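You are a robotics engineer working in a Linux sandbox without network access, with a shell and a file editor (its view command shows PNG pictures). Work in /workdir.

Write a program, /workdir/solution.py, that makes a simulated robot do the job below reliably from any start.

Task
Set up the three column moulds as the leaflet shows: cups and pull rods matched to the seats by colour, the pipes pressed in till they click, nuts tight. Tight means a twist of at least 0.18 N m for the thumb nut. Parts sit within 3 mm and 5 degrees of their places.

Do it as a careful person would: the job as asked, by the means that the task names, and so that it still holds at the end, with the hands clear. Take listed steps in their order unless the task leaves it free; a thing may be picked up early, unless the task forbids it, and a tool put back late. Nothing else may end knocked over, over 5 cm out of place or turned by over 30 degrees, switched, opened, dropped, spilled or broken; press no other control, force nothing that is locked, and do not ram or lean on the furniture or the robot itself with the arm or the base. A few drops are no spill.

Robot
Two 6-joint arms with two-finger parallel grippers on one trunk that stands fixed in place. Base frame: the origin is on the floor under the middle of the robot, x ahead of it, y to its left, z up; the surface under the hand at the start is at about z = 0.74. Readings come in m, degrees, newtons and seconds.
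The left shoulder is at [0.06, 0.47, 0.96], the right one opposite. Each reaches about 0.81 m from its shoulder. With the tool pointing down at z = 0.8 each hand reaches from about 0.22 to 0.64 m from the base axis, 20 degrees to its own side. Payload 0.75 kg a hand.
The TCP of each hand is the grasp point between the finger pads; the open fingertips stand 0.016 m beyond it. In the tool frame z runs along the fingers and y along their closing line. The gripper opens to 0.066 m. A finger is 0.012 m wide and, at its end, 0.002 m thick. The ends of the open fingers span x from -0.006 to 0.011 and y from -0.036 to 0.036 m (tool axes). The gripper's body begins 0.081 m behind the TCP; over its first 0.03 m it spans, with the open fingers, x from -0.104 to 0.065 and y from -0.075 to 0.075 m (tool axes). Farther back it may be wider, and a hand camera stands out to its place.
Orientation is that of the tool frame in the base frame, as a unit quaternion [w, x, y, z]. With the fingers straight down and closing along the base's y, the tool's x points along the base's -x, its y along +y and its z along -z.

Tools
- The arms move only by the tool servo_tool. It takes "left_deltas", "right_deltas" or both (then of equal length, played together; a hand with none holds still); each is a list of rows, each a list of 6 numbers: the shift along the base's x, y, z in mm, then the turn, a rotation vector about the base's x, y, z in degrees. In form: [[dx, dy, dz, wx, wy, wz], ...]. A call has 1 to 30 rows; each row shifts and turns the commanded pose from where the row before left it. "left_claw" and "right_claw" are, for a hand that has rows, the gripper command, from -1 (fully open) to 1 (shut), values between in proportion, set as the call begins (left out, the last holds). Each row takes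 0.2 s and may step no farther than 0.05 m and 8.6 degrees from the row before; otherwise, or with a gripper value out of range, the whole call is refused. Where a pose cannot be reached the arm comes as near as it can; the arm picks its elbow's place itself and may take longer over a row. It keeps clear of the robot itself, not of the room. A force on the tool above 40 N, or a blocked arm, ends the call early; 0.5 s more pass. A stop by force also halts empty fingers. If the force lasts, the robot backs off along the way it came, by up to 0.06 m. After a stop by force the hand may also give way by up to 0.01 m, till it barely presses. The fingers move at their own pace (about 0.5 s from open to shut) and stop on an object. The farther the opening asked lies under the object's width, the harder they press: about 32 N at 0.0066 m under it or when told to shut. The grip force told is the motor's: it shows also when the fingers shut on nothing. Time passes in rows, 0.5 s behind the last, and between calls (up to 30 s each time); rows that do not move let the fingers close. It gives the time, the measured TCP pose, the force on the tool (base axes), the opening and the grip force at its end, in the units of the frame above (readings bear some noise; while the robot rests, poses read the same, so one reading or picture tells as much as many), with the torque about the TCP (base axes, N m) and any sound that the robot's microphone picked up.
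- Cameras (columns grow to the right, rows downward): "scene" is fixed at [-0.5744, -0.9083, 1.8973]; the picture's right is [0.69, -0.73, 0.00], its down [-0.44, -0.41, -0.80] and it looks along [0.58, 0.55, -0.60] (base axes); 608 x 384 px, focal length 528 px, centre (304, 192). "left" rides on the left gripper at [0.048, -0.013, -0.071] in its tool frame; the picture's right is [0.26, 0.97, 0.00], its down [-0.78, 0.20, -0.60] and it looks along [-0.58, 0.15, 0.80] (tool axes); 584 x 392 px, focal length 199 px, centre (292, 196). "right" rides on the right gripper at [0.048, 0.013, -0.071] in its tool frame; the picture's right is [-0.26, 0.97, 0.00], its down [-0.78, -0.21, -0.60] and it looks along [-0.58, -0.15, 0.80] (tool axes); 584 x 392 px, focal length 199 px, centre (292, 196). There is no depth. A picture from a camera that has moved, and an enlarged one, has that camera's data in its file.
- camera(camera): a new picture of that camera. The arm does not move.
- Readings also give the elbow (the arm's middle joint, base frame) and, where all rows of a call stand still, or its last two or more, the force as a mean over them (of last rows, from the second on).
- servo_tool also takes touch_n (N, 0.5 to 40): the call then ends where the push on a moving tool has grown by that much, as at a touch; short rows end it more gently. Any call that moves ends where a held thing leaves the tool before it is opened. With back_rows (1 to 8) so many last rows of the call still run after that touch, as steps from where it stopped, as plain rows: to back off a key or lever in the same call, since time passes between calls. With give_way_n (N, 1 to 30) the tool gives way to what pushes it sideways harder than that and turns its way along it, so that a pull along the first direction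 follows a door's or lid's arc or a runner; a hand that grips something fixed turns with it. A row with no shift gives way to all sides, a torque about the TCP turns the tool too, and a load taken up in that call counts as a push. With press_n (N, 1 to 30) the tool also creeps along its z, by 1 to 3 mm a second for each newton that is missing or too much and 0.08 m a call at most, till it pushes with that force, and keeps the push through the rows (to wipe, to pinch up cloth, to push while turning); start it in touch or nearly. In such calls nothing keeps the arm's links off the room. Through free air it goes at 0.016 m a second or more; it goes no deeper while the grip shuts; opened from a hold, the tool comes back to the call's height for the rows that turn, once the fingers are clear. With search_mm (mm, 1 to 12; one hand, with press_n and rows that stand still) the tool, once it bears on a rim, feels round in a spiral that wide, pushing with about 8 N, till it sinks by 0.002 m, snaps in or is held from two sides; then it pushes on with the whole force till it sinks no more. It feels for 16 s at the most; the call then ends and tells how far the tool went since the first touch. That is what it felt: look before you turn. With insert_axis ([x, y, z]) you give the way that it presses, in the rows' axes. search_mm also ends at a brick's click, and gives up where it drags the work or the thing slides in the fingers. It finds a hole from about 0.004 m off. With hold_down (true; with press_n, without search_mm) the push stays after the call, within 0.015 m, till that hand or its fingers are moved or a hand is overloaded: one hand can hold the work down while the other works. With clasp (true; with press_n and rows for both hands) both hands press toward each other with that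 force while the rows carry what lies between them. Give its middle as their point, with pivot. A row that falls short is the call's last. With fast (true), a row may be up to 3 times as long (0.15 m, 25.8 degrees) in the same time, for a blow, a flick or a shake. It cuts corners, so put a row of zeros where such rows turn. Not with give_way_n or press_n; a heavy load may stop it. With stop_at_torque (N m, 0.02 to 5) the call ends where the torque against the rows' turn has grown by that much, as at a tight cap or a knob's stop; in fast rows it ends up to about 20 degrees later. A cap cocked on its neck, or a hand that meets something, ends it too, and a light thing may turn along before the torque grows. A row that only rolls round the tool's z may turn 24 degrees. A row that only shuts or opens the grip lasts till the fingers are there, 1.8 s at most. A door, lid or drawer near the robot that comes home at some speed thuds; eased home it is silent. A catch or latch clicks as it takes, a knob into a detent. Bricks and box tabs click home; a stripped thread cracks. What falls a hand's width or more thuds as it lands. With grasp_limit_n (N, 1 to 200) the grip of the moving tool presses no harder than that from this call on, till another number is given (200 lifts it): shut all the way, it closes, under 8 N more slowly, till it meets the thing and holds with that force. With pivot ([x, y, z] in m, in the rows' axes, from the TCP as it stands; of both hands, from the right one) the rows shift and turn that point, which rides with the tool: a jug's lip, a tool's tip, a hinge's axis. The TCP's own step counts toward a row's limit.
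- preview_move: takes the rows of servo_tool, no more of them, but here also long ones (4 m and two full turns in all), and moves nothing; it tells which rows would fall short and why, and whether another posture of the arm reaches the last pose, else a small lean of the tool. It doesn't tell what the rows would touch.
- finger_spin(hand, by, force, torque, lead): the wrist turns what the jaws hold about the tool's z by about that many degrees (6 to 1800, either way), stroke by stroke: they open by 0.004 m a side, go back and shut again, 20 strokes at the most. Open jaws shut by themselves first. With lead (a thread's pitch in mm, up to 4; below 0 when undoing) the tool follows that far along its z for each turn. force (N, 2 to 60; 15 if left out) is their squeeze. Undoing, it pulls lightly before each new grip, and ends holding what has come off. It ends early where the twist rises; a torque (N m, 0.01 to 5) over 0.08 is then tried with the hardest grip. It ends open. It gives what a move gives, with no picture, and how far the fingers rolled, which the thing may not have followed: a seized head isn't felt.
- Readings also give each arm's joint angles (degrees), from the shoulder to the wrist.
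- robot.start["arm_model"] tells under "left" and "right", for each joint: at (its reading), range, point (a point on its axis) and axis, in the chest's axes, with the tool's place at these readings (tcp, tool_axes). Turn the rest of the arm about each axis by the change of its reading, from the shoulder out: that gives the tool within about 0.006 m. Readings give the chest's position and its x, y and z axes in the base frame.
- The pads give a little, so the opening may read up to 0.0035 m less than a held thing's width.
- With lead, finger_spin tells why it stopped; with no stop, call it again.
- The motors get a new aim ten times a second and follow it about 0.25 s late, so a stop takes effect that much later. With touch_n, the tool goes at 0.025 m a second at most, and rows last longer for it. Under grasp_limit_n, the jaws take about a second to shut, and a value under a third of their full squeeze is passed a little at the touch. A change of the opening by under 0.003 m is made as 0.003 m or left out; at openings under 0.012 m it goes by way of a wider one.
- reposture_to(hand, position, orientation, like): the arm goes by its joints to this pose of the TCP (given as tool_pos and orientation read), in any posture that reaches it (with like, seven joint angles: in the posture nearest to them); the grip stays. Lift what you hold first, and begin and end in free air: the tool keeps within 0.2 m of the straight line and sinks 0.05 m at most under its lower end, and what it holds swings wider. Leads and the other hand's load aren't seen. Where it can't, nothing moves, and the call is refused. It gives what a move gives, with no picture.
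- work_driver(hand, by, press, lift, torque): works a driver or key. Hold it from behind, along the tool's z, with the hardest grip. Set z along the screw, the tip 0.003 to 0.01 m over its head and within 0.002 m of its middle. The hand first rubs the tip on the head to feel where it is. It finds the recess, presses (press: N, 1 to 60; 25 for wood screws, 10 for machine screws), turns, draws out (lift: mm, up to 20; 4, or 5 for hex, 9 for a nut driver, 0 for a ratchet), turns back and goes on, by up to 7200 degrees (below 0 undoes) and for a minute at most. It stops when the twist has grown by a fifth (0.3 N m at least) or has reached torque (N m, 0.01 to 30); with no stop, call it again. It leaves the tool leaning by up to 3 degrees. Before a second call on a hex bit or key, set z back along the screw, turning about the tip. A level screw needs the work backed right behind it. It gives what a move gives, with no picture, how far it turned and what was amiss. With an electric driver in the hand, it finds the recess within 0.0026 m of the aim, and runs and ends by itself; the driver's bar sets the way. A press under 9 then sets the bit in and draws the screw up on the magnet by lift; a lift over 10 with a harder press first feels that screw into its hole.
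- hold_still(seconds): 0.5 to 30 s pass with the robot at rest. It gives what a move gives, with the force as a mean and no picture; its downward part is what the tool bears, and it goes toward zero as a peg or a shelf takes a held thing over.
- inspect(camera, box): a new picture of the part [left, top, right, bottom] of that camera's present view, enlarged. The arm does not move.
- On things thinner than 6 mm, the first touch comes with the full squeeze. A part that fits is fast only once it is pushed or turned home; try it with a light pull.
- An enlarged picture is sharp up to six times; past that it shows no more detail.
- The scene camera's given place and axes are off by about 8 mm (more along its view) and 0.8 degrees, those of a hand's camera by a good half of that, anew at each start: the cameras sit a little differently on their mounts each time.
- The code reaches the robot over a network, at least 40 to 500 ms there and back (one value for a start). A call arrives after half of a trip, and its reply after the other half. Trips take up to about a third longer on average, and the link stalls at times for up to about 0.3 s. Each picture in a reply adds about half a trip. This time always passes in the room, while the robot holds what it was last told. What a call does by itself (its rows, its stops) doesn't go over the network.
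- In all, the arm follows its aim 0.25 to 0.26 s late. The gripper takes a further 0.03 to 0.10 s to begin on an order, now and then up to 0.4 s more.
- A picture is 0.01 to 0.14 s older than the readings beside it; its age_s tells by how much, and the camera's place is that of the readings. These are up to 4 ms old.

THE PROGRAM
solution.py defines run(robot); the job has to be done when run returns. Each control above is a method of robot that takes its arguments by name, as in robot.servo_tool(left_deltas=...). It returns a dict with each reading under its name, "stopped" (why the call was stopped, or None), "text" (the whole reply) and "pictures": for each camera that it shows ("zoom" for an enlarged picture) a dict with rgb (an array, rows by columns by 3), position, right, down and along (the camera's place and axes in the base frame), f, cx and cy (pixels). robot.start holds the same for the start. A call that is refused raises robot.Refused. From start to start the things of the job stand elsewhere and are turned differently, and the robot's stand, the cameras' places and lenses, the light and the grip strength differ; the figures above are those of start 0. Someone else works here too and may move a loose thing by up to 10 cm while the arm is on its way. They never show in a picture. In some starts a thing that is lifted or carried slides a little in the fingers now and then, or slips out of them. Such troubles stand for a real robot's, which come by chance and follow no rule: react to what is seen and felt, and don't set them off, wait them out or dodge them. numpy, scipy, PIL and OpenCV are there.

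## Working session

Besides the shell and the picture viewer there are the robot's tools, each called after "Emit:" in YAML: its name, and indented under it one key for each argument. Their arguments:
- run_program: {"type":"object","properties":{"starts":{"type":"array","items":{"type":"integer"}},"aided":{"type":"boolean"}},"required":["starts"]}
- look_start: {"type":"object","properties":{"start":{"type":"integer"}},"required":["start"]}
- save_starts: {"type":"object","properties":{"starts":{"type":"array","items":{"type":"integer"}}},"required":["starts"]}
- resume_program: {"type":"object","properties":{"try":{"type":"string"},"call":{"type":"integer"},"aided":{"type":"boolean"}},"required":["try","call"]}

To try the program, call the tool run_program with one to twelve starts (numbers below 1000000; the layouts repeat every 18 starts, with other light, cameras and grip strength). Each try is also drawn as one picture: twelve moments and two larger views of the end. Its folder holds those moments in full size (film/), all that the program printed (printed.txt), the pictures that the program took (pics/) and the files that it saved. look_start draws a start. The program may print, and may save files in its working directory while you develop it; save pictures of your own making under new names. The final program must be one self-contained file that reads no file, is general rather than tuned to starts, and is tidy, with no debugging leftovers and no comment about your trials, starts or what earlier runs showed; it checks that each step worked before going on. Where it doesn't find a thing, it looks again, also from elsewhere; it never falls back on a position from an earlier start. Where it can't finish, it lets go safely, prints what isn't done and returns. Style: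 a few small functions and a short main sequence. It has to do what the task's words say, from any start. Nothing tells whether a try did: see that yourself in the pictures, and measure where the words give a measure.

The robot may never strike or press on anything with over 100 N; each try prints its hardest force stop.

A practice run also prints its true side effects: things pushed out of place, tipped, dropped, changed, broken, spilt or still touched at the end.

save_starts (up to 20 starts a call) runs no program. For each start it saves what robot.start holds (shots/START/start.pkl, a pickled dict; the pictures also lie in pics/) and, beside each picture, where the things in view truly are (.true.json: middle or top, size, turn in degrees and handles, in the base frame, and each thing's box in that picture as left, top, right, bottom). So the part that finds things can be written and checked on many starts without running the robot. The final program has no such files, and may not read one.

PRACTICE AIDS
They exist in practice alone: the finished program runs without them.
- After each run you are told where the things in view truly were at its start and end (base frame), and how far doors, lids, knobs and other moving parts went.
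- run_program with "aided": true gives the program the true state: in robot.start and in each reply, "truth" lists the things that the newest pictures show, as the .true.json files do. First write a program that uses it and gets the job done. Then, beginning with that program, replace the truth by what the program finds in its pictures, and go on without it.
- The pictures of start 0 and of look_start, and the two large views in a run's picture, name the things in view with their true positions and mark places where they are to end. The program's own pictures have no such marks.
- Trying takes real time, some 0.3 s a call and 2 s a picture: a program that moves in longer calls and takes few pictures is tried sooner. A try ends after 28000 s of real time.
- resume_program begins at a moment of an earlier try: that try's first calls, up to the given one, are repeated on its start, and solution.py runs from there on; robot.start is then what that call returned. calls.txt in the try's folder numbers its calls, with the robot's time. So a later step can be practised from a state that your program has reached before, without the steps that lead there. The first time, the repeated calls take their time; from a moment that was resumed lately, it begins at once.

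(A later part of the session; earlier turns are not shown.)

```bash
cd /workdir; cat build; cat src/a_geom.py src/b_shape.py
```

```text
#!/bin/bash
# ./build [files]: concatenates the sources into solution.py
cd /workdir/src; { echo 'import os; os.environ["OMP_NUM_THREADS"]=os.environ["OPENBLAS_NUM_THREADS"]="1"'; cat [a-x]_*.py "$@"; } > ../solution.py; python3 -m py_compile ../solution.py
"""Sets up the three column moulds: cups, pipes, brace, thumb nuts, pull rods and collars.

Parts are found by fitting edge models to the hand cameras' pictures. One Kalman filter holds the
poses of all parts together with the errors of the arms and cameras, so every picture also
calibrates the robot. Lengths are in metres and angles in radians, but shapes are given in mm.
"""
import cv2
import numpy as np
from scipy.linalg import block_diag
from scipy.spatial import ConvexHull
from scipy.spatial.transform import Rotation

MM, DEG = 1e-3, np.pi / 180
X, Y, Z = 0, 1, 2
TABLE, TRAY = 0.740, 0.744
RNG = np.random.default_rng(0)
norm = np.linalg.norm


class Trouble(Exception):
    """A step did not work."""


# ---------------------------------------------------------------- poses

def pose(position=(0, 0, 0), axes=np.eye(3)):
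    T = np.eye(4)
    T[:3, :3], T[:3, 3] = axes, position
    return T


def shift(x=0, y=0, z=0):
    return pose((x, y, z))


def turn(axis, angle):
    T, i, j = np.eye(4), (axis + 1) % 3, (axis + 2) % 3
    T[i, i] = T[j, j] = np.cos(angle)
    T[j, i] = np.sin(angle)
    T[i, j] = -T[j, i]
    return T


def inv(T):
    return pose(-T[:3, 3] @ T[:3, :3], T[:3, :3].T)


def apply(T, points):
    return points @ T[:3, :3].T + T[:3, 3]


def from_twist(twist):
    return pose(twist[:3], cv2.Rodrigues(np.array(twist[3:], float))[0])


def to_twist(T):
    return np.r_[T[:3, 3], Rotation.from_matrix(T[:3, :3]).as_rotvec()]


def adjoint(T):
    A = np.zeros((6, 6))
    x, y, z = T[:3, 3]
    A[:3, :3] = A[3:, 3:] = T[:3, :3]
    A[:3, 3:] = np.array([[0, -z, y], [z, 0, -x], [-y, x, 0]]) @ T[:3, :3]
    return A


def spread(mm, deg):
    """Covariance of a pose from standard deviations, one for all three axes or one for each."""
    return np.diag(np.r_[np.ones(3) * mm * MM, np.ones(3) * deg * DEG] ** 2)


class Frame:
    """A pose relative to a parent frame, or to the room. All frames share one error covariance."""
    frames, cov = [], np.zeros((0, 0))

    def __init__(self, parent, nominal, cov):
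        self.parent, self.nominal, self.fix = parent, nominal, np.eye(4)
        self.slot = slice(len(Frame.cov), len(Frame.cov) + 6)
        Frame.frames.append(self)
        Frame.cov = block_diag(Frame.cov, cov)

    def pose(self):
        T = self.nominal @ self.fix
        return self.parent.pose() @ T if self.parent else T

    def jacobian(self, other):
        """How the errors of all frames show in this frame's pose as seen from the other."""
        J, back = np.zeros((6, len(Frame.cov))), inv(self.pose())
        for frame, sign in ((self, 1), (other, -1)):
            while frame:
                J[:, frame.slot] += sign * adjoint(back @ frame.pose())
                frame = frame.parent
        return J

    def doubt(self, other):
        J = self.jacobian(other)
        return J @ Frame.cov @ J.T

    def loosen(self, cov, keep=1.0):
        """Adds uncertainty, and keeps only a share of the present error."""
        Frame.cov[self.slot] *= keep
        Frame.cov[:, self.slot] *= keep
        Frame.cov[self.slot, self.slot] += cov

    def put(self, parent, nominal, cov):
        self.parent, self.nominal, self.fix = parent, nominal, np.eye(4)
        self.loosen(cov, keep=0)

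    def attach(self, parent, cov):
        """Changes the parent and keeps the pose."""
        A = np.eye(len(Frame.cov))
        A[self.slot] = self.jacobian(parent)
        Frame.cov = A @ Frame.cov @ A.T
        T = inv(parent.pose()) @ self.pose() if parent else self.pose()
        self.parent, self.nominal, self.fix = parent, T, np.eye(4)
        self.loosen(cov)

    def rest(self, other, T, axes, cov):
        """Takes in that this frame is at pose T in the other, as far as these axes of its own go."""
        J, change = self.jacobian(other)[axes], to_twist(inv(self.pose()) @ (other.pose() @ T if other else T))[axes]
        gain = Frame.cov @ J.T @ np.linalg.inv(J @ Frame.cov @ J.T + cov[np.ix_(axes, axes)])
        Frame.cov = Frame.cov - gain @ J @ Frame.cov
        for frame in Frame.frames:
            frame.fix = frame.fix @ from_twist(gain[frame.slot] @ change)

    def observe(self, other, change, before, after):
        """Takes in a fit that moved this frame by `change` and narrowed its covariance."""
        gain = Frame.cov @ self.jacobian(other).T @ np.linalg.inv(before)
        Frame.cov -= gain @ (before - after) @ gain.T
        Frame.cov = (Frame.cov + Frame.cov.T) / 2
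        for frame in Frame.frames:
            frame.fix = frame.fix @ from_twist(gain[frame.slot] @ change)


# ---------------------------------------------------------------- shapes

# Contrast of each material against an average background: log brightness, log R/G, log G/B.
MATERIALS = dict(none=(0, 0, 0), unknown=(0, 0, 0), finger=(-1, 0, 0), steel=(0, .1, 0),
                 wood=(0, .3, .35), white=(.4, 0, 0), black=(-.6, 0, 0),
                 pink=(0, .6, -.2), yellow=(0, .3, .9), blue=(0, -.45, -.4))
CONTRAST = np.array(list(MATERIALS.values()))
UNKNOWN, FINGER, RINGS, FAR = 1, 2, 7, 9.0


def segment(a, b, step):
    length = norm(b - a)
    n = max(2, int(length / step))
    return a + np.outer((np.arange(n) + .5) / n, b - a), np.tile((b - a) / length, (n, 1))


class Lathe:
    """A solid of revolution about z, from (radius, z) corners that run up its outer side."""

    def __init__(self, material, profile, x=0, y=0):
        self.material = list(MATERIALS).index(material)
        self.profile, self.origin = np.array(profile) * MM, np.array([x, y, 0]) * MM
        r, z = self.profile.T
        self.centre = self.origin + [0, 0, (z.min() + z.max()) / 2]
        self.half = np.array([r.max(), np.ptp(z) / 2])
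        self.radius = norm(self.half)

    def edges(self, eye, step):
        """Points and tangents of the corner circles, and of the outline as seen from the eye."""
        eye = eye - self.origin
        for r, z in np.unique(self.profile[self.profile[:, 0] > 0], axis=0):
            a = np.linspace(0, 2 * np.pi, max(12, int(2 * np.pi * r / step)), endpoint=False)
            cos, sin = np.cos(a), np.sin(a)
            yield self.origin + np.c_[r * cos, r * sin, 0 * a + z], np.c_[-sin, cos, 0 * a]
        for (r0, z0), (r1, z1) in zip(self.profile, self.profile[1:]):
            cos = (r0 + (r1 - r0) / (z1 - z0) * (eye[Z] - z0)) / norm(eye[:2]) if z1 > z0 else 1
            for side in (-1, 1) if abs(cos) < 1 else ():
                a = np.arctan2(eye[Y], eye[X]) + side * np.arccos(cos)
                ends = [self.origin + [r * np.cos(a), r * np.sin(a), z] for r, z in ((r0, z0), (r1, z1))]
                yield segment(*ends, step)

    def cast(self, eye, rays):
        """Where each ray first hits, in ray lengths, and the z part of the normal there."""
        eye, (dx, dy, dz) = eye - self.origin, rays.T
        (r0, z0), (r1, z1) = self.profile[:-1].T[..., None], self.profile[1:].T[..., None]
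        flat = z0 == z1
        slope = (r1 - r0) / np.where(flat, 1, z1 - z0)
        r = r0 + slope * (eye[Z] - z0)
        a = dx * dx + dy * dy - (slope * dz) ** 2
        b = dx * eye[X] + dy * eye[Y] - slope * r * dz
        root = np.sqrt(b * b - a * (eye[:2] @ eye[:2] - r * r))
        t = np.where(flat, (z0 - eye[Z]) / dz, (-b - np.sign(z1 - z0) * root) / a)
        r, z = np.hypot(eye[X] + t * dx, eye[Y] + t * dy), eye[Z] + t * dz
        t = np.where((np.where(flat, (r - r0) * (r - r1), (z - z0) * (z - z1)) < 0) & (t > 0), t, FAR)
        return t.min(0), ((r0 - r1) / np.hypot(r1 - r0, z1 - z0))[t.argmin(0), 0]

    def distance(self, points):
        d = points - self.centre
        return np.maximum(np.hypot(d[:, X], d[:, Y]) - self.half[0], abs(d[:, Z]) - self.half[1])


class Hull:
    """A convex solid, with (x, radius) holes along z."""

    def __init__(self, material, corners, holes=()):
        self.material = list(MATERIALS).index(material)
        self.corners, self.holes = np.array(corners) * MM, np.reshape(holes, (-1, 2)) * MM
        self.centre = self.corners.mean(0)
        self.radius = norm(self.corners - self.centre, axis=1).max()
        self.planes = np.unique(ConvexHull(self.corners).equations.round(7), axis=0)
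        on = abs(self.corners @ self.planes[:, :3].T + self.planes[:, 3]) < 1e-5
        self.lines = [(i, j) for i in range(len(on)) for j in range(i) if (on[i] & on[j]).sum() > 1]

    def edges(self, eye, step):
        for i, j in self.lines if self.material != UNKNOWN else ():
            yield segment(self.corners[i], self.corners[j], step)

    def cast(self, eye, rays):
        along = self.planes[:, :3] @ rays.T
        t = -(self.planes @ np.r_[eye, 1])[:, None] / along
        entries = np.where(along < 0, t, -FAR)
        near = entries.max(0)
        hit = (near > 0) & (near < np.where(along > 0, t, FAR).min(0))
        for x, r in self.holes:
            hit &= np.hypot(eye[X] + near * rays[:, X] - x, eye[Y] + near * rays[:, Y]) > r
        return np.where(hit, near, FAR), self.planes[entries.argmax(0), Z]

    def distance(self, points):
        return (points @ self.planes[:, :3].T + self.planes[:, 3]).max(1)


def box(xs, ys, zs):
    return [(x, y, z) for x in xs for y in ys for z in zs]


SEAT_X = dict(pink=-72, yellow=0, blue=72)
POST_X, ROW_Y = (-137, 137), 3
BOARD_TOP, RING_TOP, SHOULDER, STUD_TOP = 23, 31, 105, 127
CUP_FLOOR, CUP_HEIGHT, PIPE_LENGTH, BRACE_THICK, SPIGOT = 2.2, 24, 120, 10, 10


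def shape(kind, colour):
    if kind == "base":
        ring = [(30.9, BOARD_TOP), (30.9, RING_TOP), (27.6, RING_TOP), (27.6, BOARD_TOP)]
        post = [(7, BOARD_TOP), (7, SHOULDER), (3, SHOULDER), (3, STUD_TOP), (0, STUD_TOP)]
        return ([Hull("wood", box((-155, 155), (-55, 55), (3.3, BOARD_TOP)))]
                + [Lathe(name, ring, x, ROW_Y) for name, x in SEAT_X.items()]
                + [Lathe("steel", post, x, ROW_Y) for x in POST_X])
    if kind == "brace":
        holes = [(x, 23) for x in SEAT_X.values()] + [(x, 3.3) for x in POST_X]
        return ([Hull("wood", box((-150, 150), (-29, 29), (0, BRACE_THICK)), holes)]
                + [Lathe("wood", [(r, BRACE_THICK), (r, 0)], x) for x, r in holes])
    if kind == "nut":
        octagon = [(14.4 * np.cos(a), 14.4 * np.sin(a), z) for a in np.arange(8) * 45 * DEG for z in (6, 18)]
        return [Hull("black", octagon, [(0, 2.8)]), Lathe("black", [(2.8, 18), (2.8, 0), (9, 0), (9, 6)])]
    if kind == "rod":
        return [Lathe(colour, [(0, 0), (18, 0), (18, 5), (0, 5)]), Lathe("steel", [(2, 5), (2, 158)]),
                Lathe(colour, [(0, 158), (7.5, 158), (7.5, 178), (0, 178)])]
    profiles = dict(
        cup=[(0, 0), (25.6, 0), (25.6, CUP_HEIGHT), (23.4, CUP_HEIGHT), (23.4, CUP_FLOOR), (0, CUP_FLOOR)],
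        pipe=[(19.5, 0), (22, 0), (22, PIPE_LENGTH), (19.5, PIPE_LENGTH), (19.5, 0)],
        collar=[(14.7, 0), (17.5, 0), (17.5, SPIGOT), (23.8, SPIGOT), (28, 18), (28, 34), (24.8, 34),
                (24.8, 20), (14.7, 9.6), (14.7, 0)])
    return [Lathe(colour, profiles[kind])]


BODY = Hull("unknown", box((-104, 65), (-30, 30), (-81, -240)) + box((-35, 35), (-75, 75), (-81, -240)))


def hand_shape(opening):
    """A hand in the tool frame: the fingertips, whose outline is known, and masks for the rest."""
    tip = box((-1.4, 8.3), (0, 2.2), [16]) + box((-16.8, 17.7), (4.1, 20), [-28])
    rest = box((-12, 19), (2, 20), [-13]) + box((-20, 33), (2, 34), [-36]) + box((-30, 26), (4, 44), [-80])
    return [Hull(material, [(x, side * (y + opening / MM / 2), z) for x, y, z in corners])
            for material, corners in (("finger", tip), ("unknown", rest)) for side in (-1, 1)] + [BODY]
```

```bash
cd /workdir; cat src/c_vision.py; cat tmp/det.py
```

```text
# ---------------------------------------------------------------- vision

def sample(image, pixels):
    return cv2.remap(image, pixels.astype(np.float32), None, cv2.INTER_LINEAR)


class View:
    """A picture, with the frame of the camera that took it and the things that it may show."""

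    def __init__(self, picture, camera, things):
        self.camera, self.things = camera, things
        self.f, self.centre = picture["f"], np.array([picture["cx"], picture["cy"]]) - .5
        self.size = np.array(picture["rgb"].shape[1::-1])
        self.rgb = cv2.GaussianBlur(picture["rgb"].astype(np.float32), (0, 0), .6)
        r, g, b = np.moveaxis(np.log(self.rgb + 10), 2, 0)
        self.tone = np.dstack([(r + g + b) / 3, r - g, g - b])
        self.gradients = {}

    def project(self, points):
        return points[..., :2] / np.maximum(points[..., 2:], 5 * MM) * self.f + self.centre

    def normals(self, T, points, tangents):
        along = self.project(apply(T, points + 1e-5 * tangents)) - self.project(apply(T, points))
        return along[:, ::-1] * [-1, 1] / (norm(along, axis=1)[:, None] + 1e-12)

    def shows(self, points):
        pixels = self.project(points)
        return (points[..., Z] > 20 * MM) & ((pixels > 5) & (pixels < self.size - 6)).all(-1)

    def gradient(self, blur):
        if blur not in self.gradients:
            tone = cv2.GaussianBlur(self.tone, (0, 0), blur) * (2.5 * blur)
            self.gradients[blur] = np.gradient(tone, axis=1), np.gradient(tone, axis=0)
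        return self.gradients[blur]

    def scene(self, without):
        back = inv(self.camera.pose())
        return [(thing, back @ thing.pose()) for thing in self.things if thing.known and thing is not without]

    def cast(self, scene, rays):
        """For each ray, the length, material and upward slope of what it meets in the scene."""
        depth, material, slope = np.full(len(rays), FAR), np.zeros(len(rays), int), np.zeros(len(rays))
        units, up = rays / norm(rays, axis=1)[:, None], self.camera.pose()[Z, :3]
        for thing, T in scene:
            for solid in thing.solids:
                centre = apply(T, solid.centre)
                gap = centre @ centre - solid.radius ** 2
                near = np.flatnonzero(units @ centre > (np.sqrt(gap) if gap > 0 else -FAR))
                if len(near):
                    with np.errstate(all="ignore"):
                        t, normal = solid.cast(inv(T)[:3, 3], rays[near] @ T[:3, :3])
                    first = t < depth[near]
                    hit = near[first]
                    depth[hit], material[hit] = t[first], solid.material
                    slope[hit] = normal[first] * (up @ T[:3, Z]) * (solid.material != FINGER)
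        return depth, material, slope

    def unexplained(self):
        """A mask of the pixels that show no known thing."""
        u, v = np.meshgrid(*((np.arange(2, size, 4) - centre) / self.f for size, centre in zip(self.size, self.centre)))
        depth = self.cast(self.scene(None), np.c_[u.ravel(), v.ravel(), np.ones(u.size)])[0]
        return cv2.resize((depth == FAR).astype(np.float32).reshape(u.shape), self.size.tolist())[..., None]


def agreement(gradients, pixels, normals, contrast):
    """For each set of pixels, how well the picture's edges there agree with the expected ones."""
    steps = sum(np.einsum("mnk,nk->mn", sample(gradient, pixels), contrast * normal[:, None])
                for gradient, normal in zip(gradients, normals.T))
    return np.tanh(1.5 * steps).mean(1)


class Outline:
    """Points on the edges of a thing at pose T that a view shows, or would show if nothing were in the way."""

    def __init__(self, view, thing, T, alone=False):
        self.view, eye = view, inv(T)[:3, 3]
        step = max(.7 * MM, 4 * norm(eye) / view.f)
        edges = [edge for solid in thing.solids for edge in solid.edges(eye, step)]
        local, tangents = (np.concatenate(column) for column in zip(*edges))
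        shown = view.shows(apply(T, local)) | alone
        local, tangents = local[shown], tangents[shown]
        points, normals = apply(T, local), view.normals(T, local, tangents)
        aside = np.c_[normals, 0 * normals[:, 0]] * .15 * MM
        hits = view.cast([(thing, T)] + ([] if alone else view.scene(thing)), np.r_[points - aside, points + aside])
        depth, material, slope = (hit.reshape(2, -1) for hit in hits)
        contrast = CONTRAST[material[1]] - CONTRAST[material[0]]
        contrast[:, 0] += .35 * (material[0] == material[1]) * (slope[1] - slope[0])
        keep = ((depth.max(0) > 1 - MM / points[:, Z]) & (norm(contrast, axis=1) > .15)
                & (material != UNKNOWN).all(0))
        self.local, self.tangents, self.normals = local[keep], tangents[keep], normals[keep]
        points, contrast = points[keep], contrast[keep]
        self.count, self.pixels = len(points), view.project(points)
        self.contrast = contrast / (contrast ** 2).sum(1)[:, None]
        self.scale = view.f / points[:, Z]
        J = (T[:2, :3] - (points[:, :2] / points[:, 2:])[..., None] * T[Z, :3]) * self.scale[:, None, None]
        self.J = np.concatenate([J, np.cross(self.local[:, None], J)], 2)

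    def score(self, twists, blur):
        some = slice(None, None, self.count // 120 + 1)
        pixels = self.pixels[some] + (twists @ self.J[some].reshape(-1, 6).T).reshape(len(twists), -1, 2)
        return agreement(self.view.gradient(blur), pixels, self.normals[some], self.contrast[some])

    def search(self, cov, swarm=400):
        """The best small motion within the covariance, by a swarm of guesses that closes in."""
        root = np.linalg.cholesky(cov)
        width = np.sqrt(((self.J @ root) ** 2).sum((1, 2)).mean())
        guesses, step = np.r_[np.zeros((1, 6)), RNG.normal(size=(2 * swarm, 6)) * 1.2], 1.0
        while width * step > 1:
            blur = 2 ** np.clip(np.round(np.log2(width * step / 4)), 0, 3)
            merit = self.score(guesses @ root.T, blur) - .002 * (guesses ** 2).sum(1)
            best, step = guesses[np.argsort(-merit)[:swarm // 20]], step * .6
            jumps = RNG.normal(size=(swarm, 6)) * RNG.uniform(.2, .9, (swarm, 1)) * step
            guesses = np.r_[best, np.repeat(best, 20, 0) + jumps]
        return root @ guesses[0]

    def match(self, reach):
        """For each point, how many pixels off the nearest fitting edge lies, and how well it fits."""
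        offsets, along = np.arange(-reach - 2, reach + 2.01, .5), self.normals[:, None, ::-1] * [-1, 1]
        line = self.pixels[:, None] + offsets[:, None] * self.normals[:, None]
        rgb, tone = (sum(sample(image, np.clip(line + k * along, 0, self.view.size - 1)) for k in (-1, 0, 1)) / 3
                     for image in (self.view.rgb, self.view.tone))
        steep, offsets = norm(rgb[:, 3:-1] - rgb[:, 1:-3], axis=2), offsets[3:-3]
        before, here, after = steep[:, :-2], steep[:, 1:-1], steep[:, 2:]
        likeness = ((tone[:, 6:] - tone[:, :-6]) * self.contrast[:, None]).sum(2)
        weight = np.clip(2 * likeness, 0, 1) * (here >= before) * (here > after)
        offsets = offsets + np.clip((before - after) / np.minimum(before - 2 * here + after, -1e-6), -1, 1) / 4
        best = np.arange(self.count), (weight * np.exp(-(offsets / reach) ** 2)).argmax(1)
        return offsets[best], weight[best]


class Fit:
    """The pose of a thing in a view. Its quality is the share of the outline that was found."""

    def __init__(self, view, thing, within=None):
        self.view, self.thing, self.quality = view, thing, 0.0
        T = expected = inv(view.camera.pose()) @ thing.pose()
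        self.before = thing.doubt(view.camera) + spread(.15, .1)
        prior, outline = np.linalg.inv(self.before), Outline(view, thing, T)
        area = self.before if within is None else np.linalg.inv(prior + np.linalg.inv(within))
        self.count = outline.count
        for share, reach in ((1, 0), (1 / 16, 0), (0, 3), (0, 2), (0, 1.5)):
            if outline.count < 12:
                return
            if share:
                step = outline.search(area * share)
            else:
                step, information = self.solve(outline, reach, prior, to_twist(inv(expected) @ T))
            T = T @ from_twist(step)
            if reach != 1.5 and step.any():
                outline = Outline(view, thing, T)
        self.change, self.after = to_twist(inv(expected) @ T), np.linalg.inv(information + prior)
        self.count, self.quality, self.outline, self.T = outline.count, self.share, outline, T

    def solve(self, outline, reach, prior, change):
        noise = np.hypot(1, .3 * MM * outline.scale)
        offsets, weights = outline.match(reach * np.round(np.median(noise)))
        J = np.einsum("nk,nkj->nj", outline.normals, outline.J) / noise[:, None]
        offsets, step = offsets / noise, np.zeros(6)
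        for _ in range(5):
            w = weights / (1 + ((offsets - J @ step) * 2.5 / reach) ** 2) ** 2 * min(2, 150 / outline.count)
            information = J.T @ (J * w[:, None])
            step = np.linalg.solve(information + prior, J.T @ (w * offsets) - prior @ change)
        self.share = (weights * (abs(offsets - J @ step) < .8)).mean()
        return step, information

    def coverage(self):
        """The share of the thing's outline that nothing hides."""
        return self.count / Outline(self.view, self.thing, self.T, alone=True).count if self.quality else 0

    def accept(self):
        self.thing.observe(self.view.camera, self.change, self.before, self.after)


def scan(view, thing, rest, yaws, step, cell=.08):
    """Tries a thing in this resting pose all over the table. Gives the best scores with their poses."""
    back, mask, found = inv(view.camera.pose()), view.unexplained(), []
    ticks = np.arange(-cell / 2, cell / 2, step) + step / 2
    offsets = np.array(box(ticks, ticks, [0]))
    for centre in box(np.arange(.26, .72, cell), np.arange(-.52, .56, cell), [0]):
        middle = apply(back, centre + rest[:3, 3])
        if view.shows(middle + offsets @ back[:3, :3].T).any():
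            outline = Outline(view, thing, back @ pose(centre) @ rest, alone=True)
            some = slice(None, None, outline.count // 70 + 1)
            blur = 2 ** np.clip(np.round(np.log2(.5 * step * view.f / middle[Z])), 0, 3)
            gradients = [gradient * mask for gradient in view.gradient(blur)]
            for yaw in yaws:
                T = pose(centre) @ turn(Z, yaw) @ rest
                pixels = view.project(apply(back @ T, outline.local[some]) + (offsets @ back[:3, :3].T)[:, None])
                normals = view.normals(back @ T, outline.local[some], outline.tangents[some])
                scores = agreement(gradients, pixels, normals, outline.contrast[some])
                found.append((scores.max(), pose(offsets[scores.argmax()]) @ T))
    return sorted(found, key=lambda option: -option[0])


import sys,json,pickle,time,os
os.chdir('/workdir/tmp');exec(open('/workdir/solution.py').read())
class R: Refused=Exception
def cands(view,part):
    z=TABLE if part.kind=='base' else TRAY-MM
    if part.kind in('base','brace'): L=scan(view,part,shift(z=z),np.arange(0,360 if part.kind=='base' else 180,5)*DEG,8*MM)
    else: L=scan(view,part,shift(z=z),[0],3.2*MM)
    out=[]
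    for s,T in L:
        if all(norm((T-U)[:3,3])>.02 or T[:3,0]@U[:3,0]<.9 for _,U in out): out.append((s,T))
        if len(out)>3: break
    return out
for st in map(int,sys.argv[1:]):
    Frame.frames,Frame.cov=[],np.zeros((0,0));t0=time.time()
    D=pickle.load(open(f'/workdir/runs/020_start{st}/sur.pkl','rb'));r=R();r.start=D['start'];b=Bench(r)
    truth=r.start['truth']+D['views'][-1][2]['truth']+D['views'][1][2]['truth']
    for i in (3,1,2,0):
        side,p,rep=D['views'][i];arm=b.arms[side=='right'];arm.sense(read_pose(rep,side),rep[side+'_opening'])
        fits=b.look(arm,b.parts,picture=p);view=list(fits.values())[0].view
        line=[];seen=set()
        for part in b.parts:
            if part.known or part.name in seen: continue
            seen.add(part.name);t1=time.time()
            for s,T in cands(view,part):
                same=[q for q in b.parts if q.name==part.name and not q.known]
                if not same or s<.15: break
                q=same[0];q.put(None,T,spread(np.array([50,50,2]),np.array([.5,.5,20])));f=Fit(view,q,spread(np.array([5,5,99]),np.array([99,99,4])));c=f.coverage()
                d=min(norm(t['centre'][:2]-q.middle()[:2]) for t in truth if q.kind in t['name'].split()[-1] and (q.colour not in SEAT_X or q.colour in t['name']))
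                ok=d<.035
                print(st,i,q.kind,q.colour[0],'TRUE' if ok else 'false','%.2f %.2f %.2f %d d%.0f'%(s,f.quality,c,f.count,d*1000))
                if ok and f.quality>.5 and c>.6: f.accept();q.known=True
    print(st,'missing',[p.name for p in b.parts if not p.known],'%.0fs'%(time.time()-t0))
```

```bash
cd /workdir; cat src/d_arm.py src/e_plan.py
```

```text
# ---------------------------------------------------------------- arms

UPPER_ARM, FOREARM, HAND, FULL_OPENING = 0.30594, 0.3, 0.1997, 0.066
SHOULDERS = dict(left=np.array([.06, .47, .96]), right=np.array([.06, -.47, .96]))
JOINTS = ((Z, 0), (Y, 0), (Y, UPPER_ARM), (Z, FOREARM), (Y, 0), (Z, 0))
SAG = np.array([0, -.8, -.45, 0, -.25, 0]) * DEG
PLAY = np.array([.2, .7, .25, 0, 0, 0]) * DEG
STILL = [0.0] * 6
STIFFNESS = np.array([80, 240, 250, 25, 50, 15])


def links(q):
    return [shift(z=length) @ turn(axis, angle) for (axis, length), angle in zip(JOINTS, q)]


def forward(side, q):
    return np.linalg.multi_dot([pose(SHOULDERS[side]), *links(q), shift(z=HAND)])


def inverse(side, T):
    x, y, z = T[:3, 3] - HAND * T[:3, Z] - SHOULDERS[side]
    elbow = np.arccos(np.clip((x * x + y * y + z * z - UPPER_ARM ** 2 - FOREARM ** 2) / (2 * UPPER_ARM * FOREARM), -1, 1))
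    swing = np.arctan2(y, x)
    lift = np.arctan2(np.hypot(x, y), z) - np.arctan2(FOREARM * np.sin(elbow), UPPER_ARM + FOREARM * np.cos(elbow))
    W = (turn(Z, swing) @ turn(Y, lift + elbow)).T @ T
    return np.array([swing, lift, elbow, np.arctan2(W[Y, Z], W[X, Z]), np.arccos(np.clip(W[Z, Z], -1, 1)),
                     np.arctan2(W[Z, Y], -W[Z, X])])


def read_pose(reply, side):
    return pose(reply[side + "_tool_pos"], Rotation.from_quat(np.roll(reply[side + "_orientation"], -1)).as_matrix())


def camera_pose(picture):
    axes = np.c_[picture["right"], picture["down"], picture["along"]]
    return pose(picture["position"], Rotation.from_matrix(axes).as_matrix())


class Linkage:
    """The chain of frames from the shoulder to the tool, its camera and its fingers."""

    def __init__(self, start, side):
        self.side, self.opening = side, None
        self.chain = [Frame(None, pose(SHOULDERS[side]), spread(6, .7))]
        for (axis, _), deg in zip(JOINTS, (1, 1, 1, 2, 2, 2)):
            self.chain.append(Frame(self.chain[-1], np.eye(4), spread(.3, np.where(np.arange(3) == axis, deg, .05))))
        self.tool = Frame(self.chain[-1], shift(z=HAND), spread(.5, .12))
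        mount = inv(read_pose(start, side)) @ camera_pose(start["pictures"][side])
        self.camera = Frame(self.tool, mount, spread(np.array([3, 3, 6]), .6))
        self.fingers = Frame(self.tool, np.eye(4), spread(.4, .4))
        self.fingers.known, self.fingers.kind = True, "fingers"
        self.q = inverse(side, read_pose(start, side))
        self.sense(read_pose(start, side), start[side + "_opening"])

    def sense(self, T, opening):
        """Takes in a read pose. The tool's small unmodelled error fades with the way gone."""
        q = inverse(self.side, T)
        keep = np.exp(-norm(q - self.q) / (25 * DEG))
        self.tool.loosen(spread(.5, .12) * (1 - keep ** 2), keep)
        self.tool.fix, self.q = from_twist(to_twist(self.tool.fix) * keep), q
        for frame, link in zip(self.chain[1:], links(q)):
            frame.nominal = link
        if self.opening is None or abs(opening - self.opening) > .15 * MM:
            self.opening, self.fingers.solids = opening, hand_shape(opening)

    def true_pose(self, q):
        nominal = [self.chain[0].nominal, *links(q), self.tool.nominal]
        return np.linalg.multi_dot([T @ frame.fix for T, frame in zip(nominal, self.chain + [self.tool])])

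    def joints(self, T, rounds=3):
        """The joint readings at which the tool truly is at T."""
        aim = T
        for _ in range(rounds):
            q = inverse(self.side, aim)
            aim = T @ inv(self.true_pose(q)) @ forward(self.side, q)
        return inverse(self.side, aim)


class Arm(Linkage):
    """Moves by joint angles, with each joint's command led by the friction it has to overcome."""

    def __init__(self, robot, side):
        super().__init__(robot.start, side)
        self.robot, self.held, self.reply = robot, None, robot.start
        self.command = self.q + SAG
        self.lens = {key: robot.start["pictures"][side][key] for key in ("f", "cx", "cy")}

    def call(self, control, **arguments):
        self.reply = getattr(self.robot, control)(**arguments)
        self.sense(read_pose(self.reply, self.side), self.reply[self.side + "_opening"])

    def rows_to(self, command):
        start, self.command = self.command, command
        for n in range(1, 200):
            poses = [forward(self.side, q) for q in np.linspace(start, command, n + 1)]
            rows = np.array([np.r_[(B - A)[:3, 3] / MM, to_twist(B @ inv(A))[3:] / DEG] for A, B in zip(poses, poses[1:])])
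            if norm(rows[:, :3], axis=1).max() < 40 and norm(rows[:, 3:], axis=1).max() < 8:
                break
        return rows.tolist()

    def send(self, rows, opening=None, **options):
        if opening is not None:
            options[self.side + "_claw"] = float(np.clip(1 - 2 * opening / FULL_OPENING, -1, 1))
        for i in range(0, len(rows), 30):
            self.call("servo_tool", **{self.side + "_deltas": rows[i:i + 30]}, **options)
            if self.reply["stopped"]:
                self.command = self.q + SAG
                raise Trouble(f"the {self.side} arm was stopped: {self.reply['stopped']}")

    def follow(self, path, opening=None, wait=0, gently=True, touching=False, **options):
        """Goes through joint readings. In free air the command's offset is learnt from the end pose."""
        rows, q, slack = [STILL] * wait, self.q, np.clip(self.command - self.q - SAG, -PLAY, PLAY)
        for goal in path:
            q, slack = goal, np.clip(slack + 5 * (goal - q), -PLAY, PLAY)
            rows += self.rows_to(q + SAG + slack)
        while gently and norm(rows[-1][:3]) + 3 * norm(rows[-1][3:]) > .12:
            rows += np.outer((.45, .55), rows.pop()).tolist()
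        self.send(rows, opening, **options)
        if not touching:
            self.command += (.6 if gently else 1) * (self.q + SAG + slack - self.command)

    def line(self, start, end, step):
        """Joint readings along a straight line between two true poses of the tool."""
        twist = to_twist(inv(start) @ end)
        n = int(max(norm(twist[:3]) / step, norm(twist[3:]) / (6 * DEG))) + 1
        return [self.joints(start @ from_twist(twist * (k + 1) / n)) for k in range(n)]

    def slide(self, T, step=8 * MM, **options):
        self.follow(self.line(self.tool.pose(), T, step), **options)

    def rise(self, z, step=8 * MM, **options):
        self.slide(shift(z=z) @ self.tool.pose(), step, **options)

    def rates(self, point):
        """How a point of the tool moves with each joint."""
        places = np.array([apply(self.true_pose(self.q + step), point) for step in np.eye(7, 6) * 1e-6])
        return (places[:6] - places[6]).T * 1e6

    def settle(self, T, point, across, height, tries=7):
        """Corrects the pose until this point of the tool is where it belongs. The wrist does the fine work."""
        for _ in range(tries):
            miss = apply(self.tool.pose(), point) - apply(T, point)
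            twisted = norm(to_twist(inv(T) @ self.tool.pose())[3:])
            if norm(miss[:2]) > 3 * MM or abs(miss[Z]) > height or twisted > 1.5 * DEG:
                self.follow([self.joints(T)])
            elif norm(miss[:2]) > across:
                self.follow([self.q - np.r_[0, 0, 0, np.linalg.solve(self.rates(point)[:2, 3:5], .85 * miss[:2]), 0]])
            else:
                break

    def push(self, q, point, force):
        """Sends the joints so far past q that this point of the tool presses straight down."""
        goal = q + SAG - force * self.rates(point)[Z] / STIFFNESS
        rows = [row for command in np.linspace(self.command, goal, 4)[1:] for row in self.rows_to(command)]
        self.send(rows + [STILL] * 2)

    def grip(self, opening):
        self.send([STILL] * 3, opening)

    def photograph(self, points=None):
        """A picture from the hand's camera, enlarged to just show these points."""
        size = 2 * np.array([self.lens["cx"], self.lens["cy"]])
        zoom = 1
        if points is not None:
            x, y, z = apply(inv(self.camera.pose()), points).T
            pixels = np.clip(size / 2 + self.lens["f"] * np.c_[x, y] / np.maximum(z, MM)[:, None], 0, size)
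            zoom = np.clip((size / (1.25 * np.ptp(pixels, axis=0) + 12)).min(), 1, 6)
        if zoom < 1.2:
            picture = self.robot.camera(camera=self.side)["pictures"][self.side]
        else:
            half = size / 2 / zoom
            centre = np.clip((pixels.min(0) + pixels.max(0)) / 2, half, size - half)
            area = np.r_[centre - half, centre + half].round().astype(int).tolist()
            picture = self.robot.inspect(camera=self.side, box=area)["pictures"]["zoom"]
        self.sense(camera_pose(picture) @ inv(self.camera.nominal), self.opening)
        return picture


# ---------------------------------------------------------------- parts and planning

# For each kind: the width between the fingers and the height at which their pads take it.
GRIPS = dict(cup=(51.2, 18), pipe=(44, 108), brace=(58, 9), nut=(26.6, 15), rod=(15, 168), collar=(56, 27))
PAD = np.array([3, 0, 9]) * MM
LOWEST = np.array([-100, -80, 18, -150, 22, -170]) * DEG
HIGHEST = np.array([120, 78, 150, 150, 121, 170]) * DEG


class Part(Frame):
    def __init__(self, kind, colour):
        super().__init__(None, np.eye(4), spread(0, 0))
        self.kind, self.colour, self.solids = kind, colour, shape(kind, colour)
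        self.name = f"{colour} {kind}" if colour in SEAT_X else kind
        self.known = self.done = False
        self.width, self.grip_height = np.array(GRIPS.get(kind, (0, 0))) * MM
        self.cloud = np.concatenate([points for solid in self.solids
                                     for points, _ in solid.edges(np.array([1., 0, 0]), 15 * MM)])
        self.height = self.cloud[:, Z].max()

    def middle(self):
        return apply(self.pose(), np.array([0, 0, self.height / 2]))

    def points(self):
        return apply(self.pose(), self.cloud)

    def spins(self):
        """The turns about its axis that leave it the same to the fingers."""
        first, step = dict(brace=(0, 180), nut=(22.5, 45)).get(self.kind, (0, 15))
        return np.arange(first, 360, step) * DEG

    def grips(self):
        """Poses of the tool on the part, with the lean of each."""
        leans = np.array([0, 12, 24, 36, 48, 60, 72, -12, -24, -36, -48, -60, -72]) * DEG
        offsets = np.array([0, -36, 36, -72, 72] if self.kind == "brace" else [0]) * MM
        return [(lean, shift(x, 0, self.grip_height) @ turn(Y, np.pi - lean) @ pose(-PAD))
                for lean in leans for x in offsets]


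def hand_balls(opening):
    """The hand as balls (x, y, z, radius) in the tool frame."""
    d = np.linspace(0, 96, 13)
    xs = (-1.4 - .33 * d, 3.5 - .05 * d, np.minimum(8.3 + .21 * d + 14 * (d > 35), 32))
    ys = (opening / MM / 2 + .09 * d, opening / MM / 2 + 2.2 + .41 * d)
    fingers = [np.c_[x, side * y, 16 - d, 0 * d] for x in xs for y in ys for side in (-1, 1)]
    blocks = ((box((-20, 0, 20), np.linspace(-63, 63, 8), (-93, -118)), 13),
              (box(np.linspace(-92, 53, 9), (-15, 15), (-93, -122)), 13),
              (box([48], (-15, 0, 15), [-76]), 12), (box([0], [0], (-150, -175, -200)), 45))
    return np.concatenate(fingers + [np.c_[centres, np.full(len(centres), r)] for centres, r in blocks]) * MM


def strain(q):
    """How awkward a posture is: stretched, near the wrist's singularity or twisted."""
    if (q < LOWEST).any() or (q > HIGHEST).any():
        return np.inf
    _, _, elbow, twist, bend, roll = q / DEG
    return (max(0, 40 - elbow) / 15) ** 2 + (max(0, 40 - bend) / 15) ** 2 + (twist / 60) ** 2 + (roll / 300) ** 2


class Room:
    """What the hands have to keep clear of."""

    def __init__(self, parts, without=None):
        self.solids = [(solid, inv(part.pose()), apply(part.pose(), solid.centre)) for part in parts
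                       if part.known and part is not without for solid in part.solids
                       if part.kind != "base" or solid.material < RINGS]
        self.back = parts[0].middle()[X] + .15 if parts[0].known else .62

    def clearance(self, arm, T, q, balls):
        elbow = apply(pose(SHOULDERS[arm.side]) @ turn(Z, q[0]) @ turn(Y, q[1]), np.array([0, 0, UPPER_ARM]))
        points = np.r_[apply(T, balls[:, :3]), np.linspace(T[:3, 3] - HAND * T[:3, Z], elbow, 8)]
        radii = np.r_[balls[:, 3], np.full(8, .04)]
        behind = self.back + .25 * (points[:, Z] - TABLE) - points[:, X] + np.maximum(0, abs(points[:, Y]) - .25)
        gap = min(.04, (points[:, Z] - radii).min() - TRAY + 8 * MM, (behind - radii).min())
        low, high = (points - radii[:, None]).min(0), (points + radii[:, None]).max(0)
        for solid, back, centre in self.solids:
            if norm(centre - np.clip(centre, low, high)) - solid.radius < gap:
                gap = min(gap, (solid.distance(apply(back, points)) - radii).min())
        return gap

    def best_spin(self, arm, place, spins, grip, opening, rise, limit=np.inf):
        """The cost and the spin of the best way to hold this grip at a place and up to `rise` above."""
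        options, balls = [], hand_balls(opening)
        for spin in spins:
            poses = [shift(z=z) @ place @ turn(Z, spin) @ grip for z in (0, rise / 2, rise)]
            rough = inverse(arm.side, poses[0])
            if abs(poses[0][Z, Y]) < .15 and ((rough > LOWEST - .3) & (rough < HIGHEST + .2)).all():
                qs = [arm.joints(T, 1) for T in poses]
                options.append((max(map(strain, qs)), spin, poses, qs))
        best = (limit, None)
        for cost, spin, poses, qs in sorted(options, key=lambda option: option[0]):
            if cost < best[0]:
                gap = min(self.clearance(arm, T, q, balls) for T, q in zip(poses, qs))
                best = min(best, (cost + (max(0, 12 - gap / MM) / 4) ** 2 if gap > 0 else np.inf, spin),
                           key=lambda option: option[0])
        return best

    def path(self, arm, goal, balls):
        """Joint readings that lead to the goal: up, across and down, no higher than need be."""
        def gap(q):
            return self.clearance(arm, arm.true_pose(q), q, balls)

        def lifted(q, z):
            T = forward(arm.side, q)
            T[Z, 3] = max(T[Z, 3], z)
            wrist = T[:3, 3] - HAND * T[:3, Z] - SHOULDERS[arm.side]
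            T[:2, 3] -= wrist[:2] * max(0, 1 - np.sqrt(max(.01, .596 ** 2 - wrist[Z] ** 2)) / norm(wrist[:2]))
            return np.clip(inverse(arm.side, T), LOWEST, HIGHEST)

        options, needed = [], min(.025, gap(arm.q) - 3 * MM, gap(goal) - 3 * MM)
        top = max(forward(arm.side, q)[Z, 3] for q in (arm.q, goal))
        for z in [0, *(top + np.arange(0, .25, .03))]:
            path = [lifted(arm.q, z), lifted(goal, z), goal] if z else [goal]
            gaps = [gap(q) for a, b in zip([arm.q] + path, path)
                    for q in np.linspace(a, b, int(abs(b - a).max() / (4 * DEG)) + 2)]
            options.append((min(gaps) - needed, path))
            if options[-1][0] >= 0:
                break
        return max(options, key=lambda option: option[0])[1]
```

```bash
cd /workdir; cat src/f_job.py src/y_dev.py
```

```text
# ---------------------------------------------------------------- handling

def about(z, cov):
    """A covariance given about the point at height z of a part, in the part's own frame."""
    A = adjoint(shift(z=z))
    return A @ cov @ A.T


def note(*words):
    pass


def tilt(T):
    return np.arccos(np.clip(T[Z, Z], -1, 1))


class Bench:
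    """The two arms and the parts, and the ways to see and to handle them."""

    def __init__(self, robot):
        self.arms = [Arm(robot, side) for side in SHOULDERS]
        self.base, self.brace = Part("base", "wood"), Part("brace", "wood")
        self.cups, self.rods = ([Part(kind, colour) for colour in SEAT_X] for kind in ("cup", "rod"))
        self.pipes, self.collars, self.nuts = ([Part(kind, colour) for _ in range(n)] for kind, colour, n in
                                               (("pipe", "white", 3), ("collar", "black", 3), ("nut", "black", 2)))
        self.parts = [self.base, self.brace, *self.pipes, *self.cups, *self.collars, *self.rods, *self.nuts]
        self.free_places, self.away = [], set(self.arms)

    def other(self, arm):
        return self.arms[arm is self.arms[0]]

    def look(self, arm, first=(), points=None, picture=None):
        """Takes a picture and fits the known parts to it. Gives the fit of each."""
        view = View(picture or arm.photograph(points), arm.camera, self.parts + [each.fingers for each in self.arms])
        centre = first[0].middle() if first else arm.tool.pose()[:3, 3]
        others = sorted((part for part in self.parts if part.known), key=lambda part: norm(part.middle() - centre))
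        fits = {}
        for thing in ([] if arm.held else [arm.fingers]) + [self.base, *first] + others[:7 if points is None else 0]:
            if thing.known and thing not in fits:
                fits[thing] = Fit(view, thing)
                if fits[thing].quality > .35:
                    fits[thing].accept()
        return fits

    def watch(self, arm, parts, place):
        """Looks closely at a part and its place, from the working hand and from the other one."""
        points = np.r_[parts[-1].points(), apply(place, parts[-1].cloud)]
        self.base.loosen(spread(np.array([.3, .3, 0]), np.array([0, 0, .1])))
        return [self.look(eye, parts, points) for eye in (arm, self.other(arm))]

    def park(self, arm):
        """Puts a hand where it is out of the way and sees the base from the side."""
        side = np.sign(SHOULDERS[arm.side][Y])
        x, y, _ = self.base.middle()
        arm.follow(self.way(arm, shift(x - .24, y + .31 * side, 1.03) @ turn(Z, -50 * DEG * side) @ turn(Y, np.pi)), gently=False)
        self.away.discard(arm)
        self.look(arm)

    def travel(self, arm, T, opening=None):
        """Moves a hand through free air, after parking the other one."""
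        if self.other(arm) in self.away:
            self.park(self.other(arm))
        self.away.add(arm)
        arm.follow(self.way(arm, T), opening, gently=False)
        if arm.held:
            self.jolt(arm.held, 1, 3)

    @staticmethod
    def jolt(part, mm, deg):
        part.loosen(about(part.grip_height, spread(mm, np.array([deg, deg, deg / 3]))))

    def way(self, arm, T):
        balls = hand_balls(FULL_OPENING)
        if arm.held:
            cloud = apply(inv(arm.tool.pose()), arm.held.points())
            balls = np.r_[balls, np.c_[cloud, np.zeros(len(cloud))]]
        return Room(self.parts + [self.other(arm).fingers], arm.held).path(arm, arm.joints(T), balls)

    def choose(self, part, source, target, entry, fussy):
        """The cheapest arm, grip and spin that take a part from one pose to another."""
        room, best = Room(self.parts, part), (40, None)
        for lean, grip in part.grips():
            cost = fussy * (lean / (30 * DEG)) ** 2 + abs(grip[X, 3] + PAD[X]) * 20 * (part.kind == "brace")
            for arm in self.arms:
                if cost < best[0]:
                    there, spin = room.best_spin(arm, target, part.spins(), grip, part.width + 6 * MM, entry + .02, best[0] - cost)
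                    if spin is not None:
                        here, spin = room.best_spin(arm, source, part.spins(), grip, self.gape(part), .04, best[0] - cost - there)
                        if spin is not None:
                            best = (cost + here + there, (arm, turn(Z, spin) @ grip))
        return best

    @staticmethod
    def gape(part):
        return min(FULL_OPENING, part.width + 16 * MM)

    def pick(self, arm, part, grip):
        def aim(rise):
            return shift(z=rise) @ part.pose() @ grip

        rise = part.points()[:, Z].max() - apply(aim(0), PAD)[Z] + .017
        self.travel(arm, aim(rise + .02), self.gape(part))
        self.look(arm, [part])
        arm.slide(aim(rise))
        self.look(arm, [part])
        arm.settle(aim(rise), PAD, 1.5 * MM, 6 * MM)
        arm.slide(aim(2 * MM))
        arm.settle(aim(0), PAD, 1.2 * MM, 1.5 * MM)
        note("grasp", part.name, to_twist(inv(aim(0)) @ arm.tool.pose()) / UNITS)
        arm.grip(0)
        if abs(arm.opening - part.width + MM) > 4 * MM:
            raise Trouble(f"the fingers did not close on the {part.name}")
        arm.held = part
        part.attach(arm.tool, spread(0, 0))
        self.jolt(part, 1.5, 2)
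        arm.rise(.035, gently=False)
        self.look(arm, [part])
        note("in hand", part.name, to_twist(grip @ inv(arm.tool.pose()) @ part.pose()) / UNITS)

    def hold_over(self, arm, place, rise):
        """Picks the spin to bring the held part to `place()`. Gives the tool's aim at any height over it."""
        part = arm.held

        def grip():
            return inv(part.pose()) @ arm.tool.pose()

        spins = part.spins() - part.spins()[0]
        spin = Room(self.parts, part).best_spin(arm, place(), spins, grip(), part.width + 6 * MM, rise)[1]
        if spin is None:
            raise Trouble(f"the {part.name} cannot be brought to its place in this grip")
        return lambda z: place() @ shift(z=z) @ turn(Z, spin) @ grip()

    def release(self, arm, parent):
        part, arm.held = arm.held, None
        part.attach(parent, spread(2, 2))
        arm.grip(self.gape(part))
        arm.rise(part.points()[:, Z].max() - apply(arm.tool.pose(), PAD)[Z] + .03)

    def set_down(self, arm, place):
        part, aim = arm.held, self.hold_over(arm, lambda: place, .03)
        self.travel(arm, aim(.025))
        self.watch(arm, [part], place)
        arm.slide(aim(.006))
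        self.lower(arm, lambda: place, -.003)
        self.release(arm, None)
        self.watch(arm, [part], place)

    def fetch(self, part, target, entry, fussy=1):
        """Takes a part in a grip in which it can be put in, by way of a free place if need be."""
        cost, plan = self.choose(part, part.pose(), target, entry, fussy)
        note("direct", part.name, cost)
        if cost > 8:
            place = min(self.free_places, key=lambda T: abs(T[Y, 3]))
            first, leg = self.choose(part, part.pose(), place, 0, .2)
            second = self.choose(part, place, target, entry, fussy)[0]
            note("relay", first, second)
            if first + second + 5 < cost:
                self.pick(leg[0], part, leg[1])
                self.set_down(leg[0], place)
                cost, plan = self.choose(part, part.pose(), target, entry, fussy)
        if not plan:
            raise Trouble(f"no arm can bring the {part.name} to its place")
        self.pick(plan[0], part, plan[1])
        return plan[0]

    @staticmethod
    def offset(part, place):
        return (inv(place()) @ part.pose())[:3, 3]

    def lower(self, arm, place, z, step=4 * MM):
        """Moves the held part's foot straight to this height over its place, as far as it will go."""
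        way = apply(place(), np.array([0, 0, z])) - arm.held.pose()[:3, 3]
        arm.slide(pose(way) @ arm.tool.pose(), step, touching=True)
        note("lowered", arm.held.name, z * 1000, self.offset(arm.held, place) / MM)
        return self.offset(arm.held, place)[Z]

    def enter(self, arm, place, entry, guides):
        """Gets the held part past the rim that it meets at `entry` over its place."""
        part, aim = arm.held, self.hold_over(arm, place, entry + .02)
        self.travel(arm, aim(entry + .025))
        self.watch(arm, [*guides, part], place())
        for attempt in range(8):
            arm.slide(aim(entry + .006))
            self.jolt(part, .3, .5 + (attempt > 0))
            self.watch(arm, [*guides, part], place())
            foot = apply(inv(arm.tool.pose()), part.pose()[:3, 3])
            arm.settle(aim(entry + .0035), foot, .5 * MM, 2.5 * MM)
            note("lined up", part.name, to_twist(inv(place()) @ part.pose()) / UNITS)
            if self.lower(arm, place, entry - .008) < entry - .0025:
                return aim
        raise Trouble(f"the {part.name} does not go in")


UNITS = np.r_[[MM] * 3, [DEG] * 3]


# ---- development only
import pickle, time, os, sys
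np.set_printoptions(suppress=True, linewidth=200, precision=1)
LOG = None
def note(*words):
    global LOG
    LOG = LOG or open('log.txt', 'w')
    print(*[round(float(w), 2) if isinstance(w, float) else w for w in words], file=LOG, flush=True)
class Spy:
    def __init__(s, robot):
        s.r, s.start, s.Refused, s.n, s.truth = robot, robot.start, robot.Refused, 0, robot.start.get('truth')
        s.f = open('calls.pkl', 'wb'); s.bench = None; s.t = 0
    def __getattr__(s, name):
        def call(**k):
            r = getattr(s.r, name)(**k); s.n += 1; s.truth = r.get('truth', s.truth); s.t = r.get('t', s.t)
            side = k.get('hand') or ('left' if 'left_deltas' in k else 'right')
            arm = s.bench and s.bench.arms[side == 'right']
            pickle.dump(dict(n=s.n, name=name, k=k, r={a: b for a, b in r.items() if a not in ('pictures',)}, cmd=arm and arm.command, side=side), s.f); s.f.flush()
            if name not in ('camera', 'inspect'):
                extra = {a: b for a, b in r.items() if b and not a.startswith(('left_', 'right_', 'chest')) and a not in ('t', 'text', 'pictures', 'truth') and 'joints allow' not in a}
                opts = {a: (len(b) if a.endswith('deltas') else round(b, 2) if isinstance(b, float) else b) for a, b in k.items()}
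                note('   #%d t%.0f' % (s.n, r['t']), name if name != 'servo_tool' else '', opts, np.array(r[side + '_tool_pos']) * 1000, 'miss', '[%s]' % ' '.join('%.2f' % v for v in (inverse(side, read_pose(r, side)) - arm.goal) / DEG) if arm and hasattr(arm, 'goal') else '', 'F', r.get(side + '_mean force', r[side + '_force']), 'o', '%.1f' % (r[side + '_opening'] * 1000), extra or '', 'CLICK' * ('click' in r['text']))
            return r
        return call
def true_pose(t):
    return pose(t['centre']) @ turn(Z, t['yaw'] * DEG) @ turn(X, np.pi / 2 * (t['tilt'] > 80)) @ shift(z=-t['size'][2] / 2)
def truth_of(part):
    L = [t for t in SPY.truth or [] if part.kind in t['name'].split()[-1] and (part.colour not in SEAT_X or part.colour in t['name'])]
    return min(L, key=lambda t: norm(t['centre'] - part.middle())) if L else None
def tell(*parts):
    for p in parts:
        t = truth_of(p)
        note('  ', p.name, 'est', p.middle() * 1000, 'tilt %.1f' % np.degrees(np.arccos(min(1, p.pose()[Z, Z]))), *(('true', np.array(t['centre']) * 1000, t['yaw'], t['tilt']) if t else ()))
def seed(bench, things):
    for t in things:
        k = t['name'].split()[-1]
        if k == 'tray': continue
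        p = [p for p in bench.parts if p.kind == k and not p.known and (p.colour not in SEAT_X or p.colour in t['name'])][0]
        cov = spread(.3, .1) if k == 'base' else spread(3, 8) if 5 < t['tilt'] < 80 else spread(1.5, np.array([.3, .3, 1.]))
        p.put(None, true_pose(t), cov); p.known = True
    bench.free_places = [pose(c.pose()[:3, 3]) for c in bench.cups]
_follow = Arm.follow
def follow(self, path, *a, **k):
    if len(path): self.goal = path[-1]
    return _follow(self, path, *a, **k)
Arm.follow = follow
_look = Bench.look
def look(self, arm, *a, **k):
    fits = _look(self, arm, *a, **k)
    F = list(fits.values()); im = np.ascontiguousarray(F[0].view.rgb.astype(np.uint8)[..., ::-1]) if F else None
    note('   look #%d' % SPY.n, arm.side, ' '.join('%s:%.2f/%d(%.1f)' % (f.thing.kind[:3], f.quality, f.count, norm(f.change[:3]) / MM) for f in F if f.quality))
    for f in F:
        for u in f.outline.pixels if f.quality else []: cv2.circle(im, tuple(int(x * 16) for x in u), 8, (255, 0, 255) if f.quality > .35 else (0, 255, 255), -1, cv2.LINE_AA, 4)
    if F: cv2.putText(im, '%d' % SPY.n, (5, 385), 0, .6, (0, 255, 255), 2); cv2.imwrite('v%04d.jpg' % SPY.n, im)
    return fits
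Bench.look = look
def save(bench, tag):
    keep = [(a.robot, a.reply) for a in bench.arms]
    for a in bench.arms: a.robot = a.reply = None
    state = ([(Frame.frames.index(f.parent) if f.parent else -1, f.nominal, f.fix, getattr(f, 'known', 0), getattr(f, 'done', 0)) for f in Frame.frames], Frame.cov,
             [(a.command, a.q, a.held and bench.parts.index(a.held), a in bench.away) for a in bench.arms], bench.free_places)
    pickle.dump(state, open(f'state_{tag}.pkl', 'wb'))
    for a, k in zip(bench.arms, keep): a.robot, a.reply = k
    note('== saved', tag, 'at call', SPY.n, 'cpu %.0f' % time.process_time())
def load(bench, path):
    fs, Frame.cov, arms, bench.free_places = pickle.load(open(path, 'rb'))
    for f, (p, n, x, known, done) in zip(Frame.frames, fs): f.parent, f.nominal, f.fix, f.known, f.done = Frame.frames[p] if p >= 0 else None, n, x, known, done
    bench.away = set()
    for a, (c, q, h, away) in zip(bench.arms, arms):
        a.command, a.q, a.held = c, q, h and bench.parts[h]
        if away: bench.away.add(a)
```

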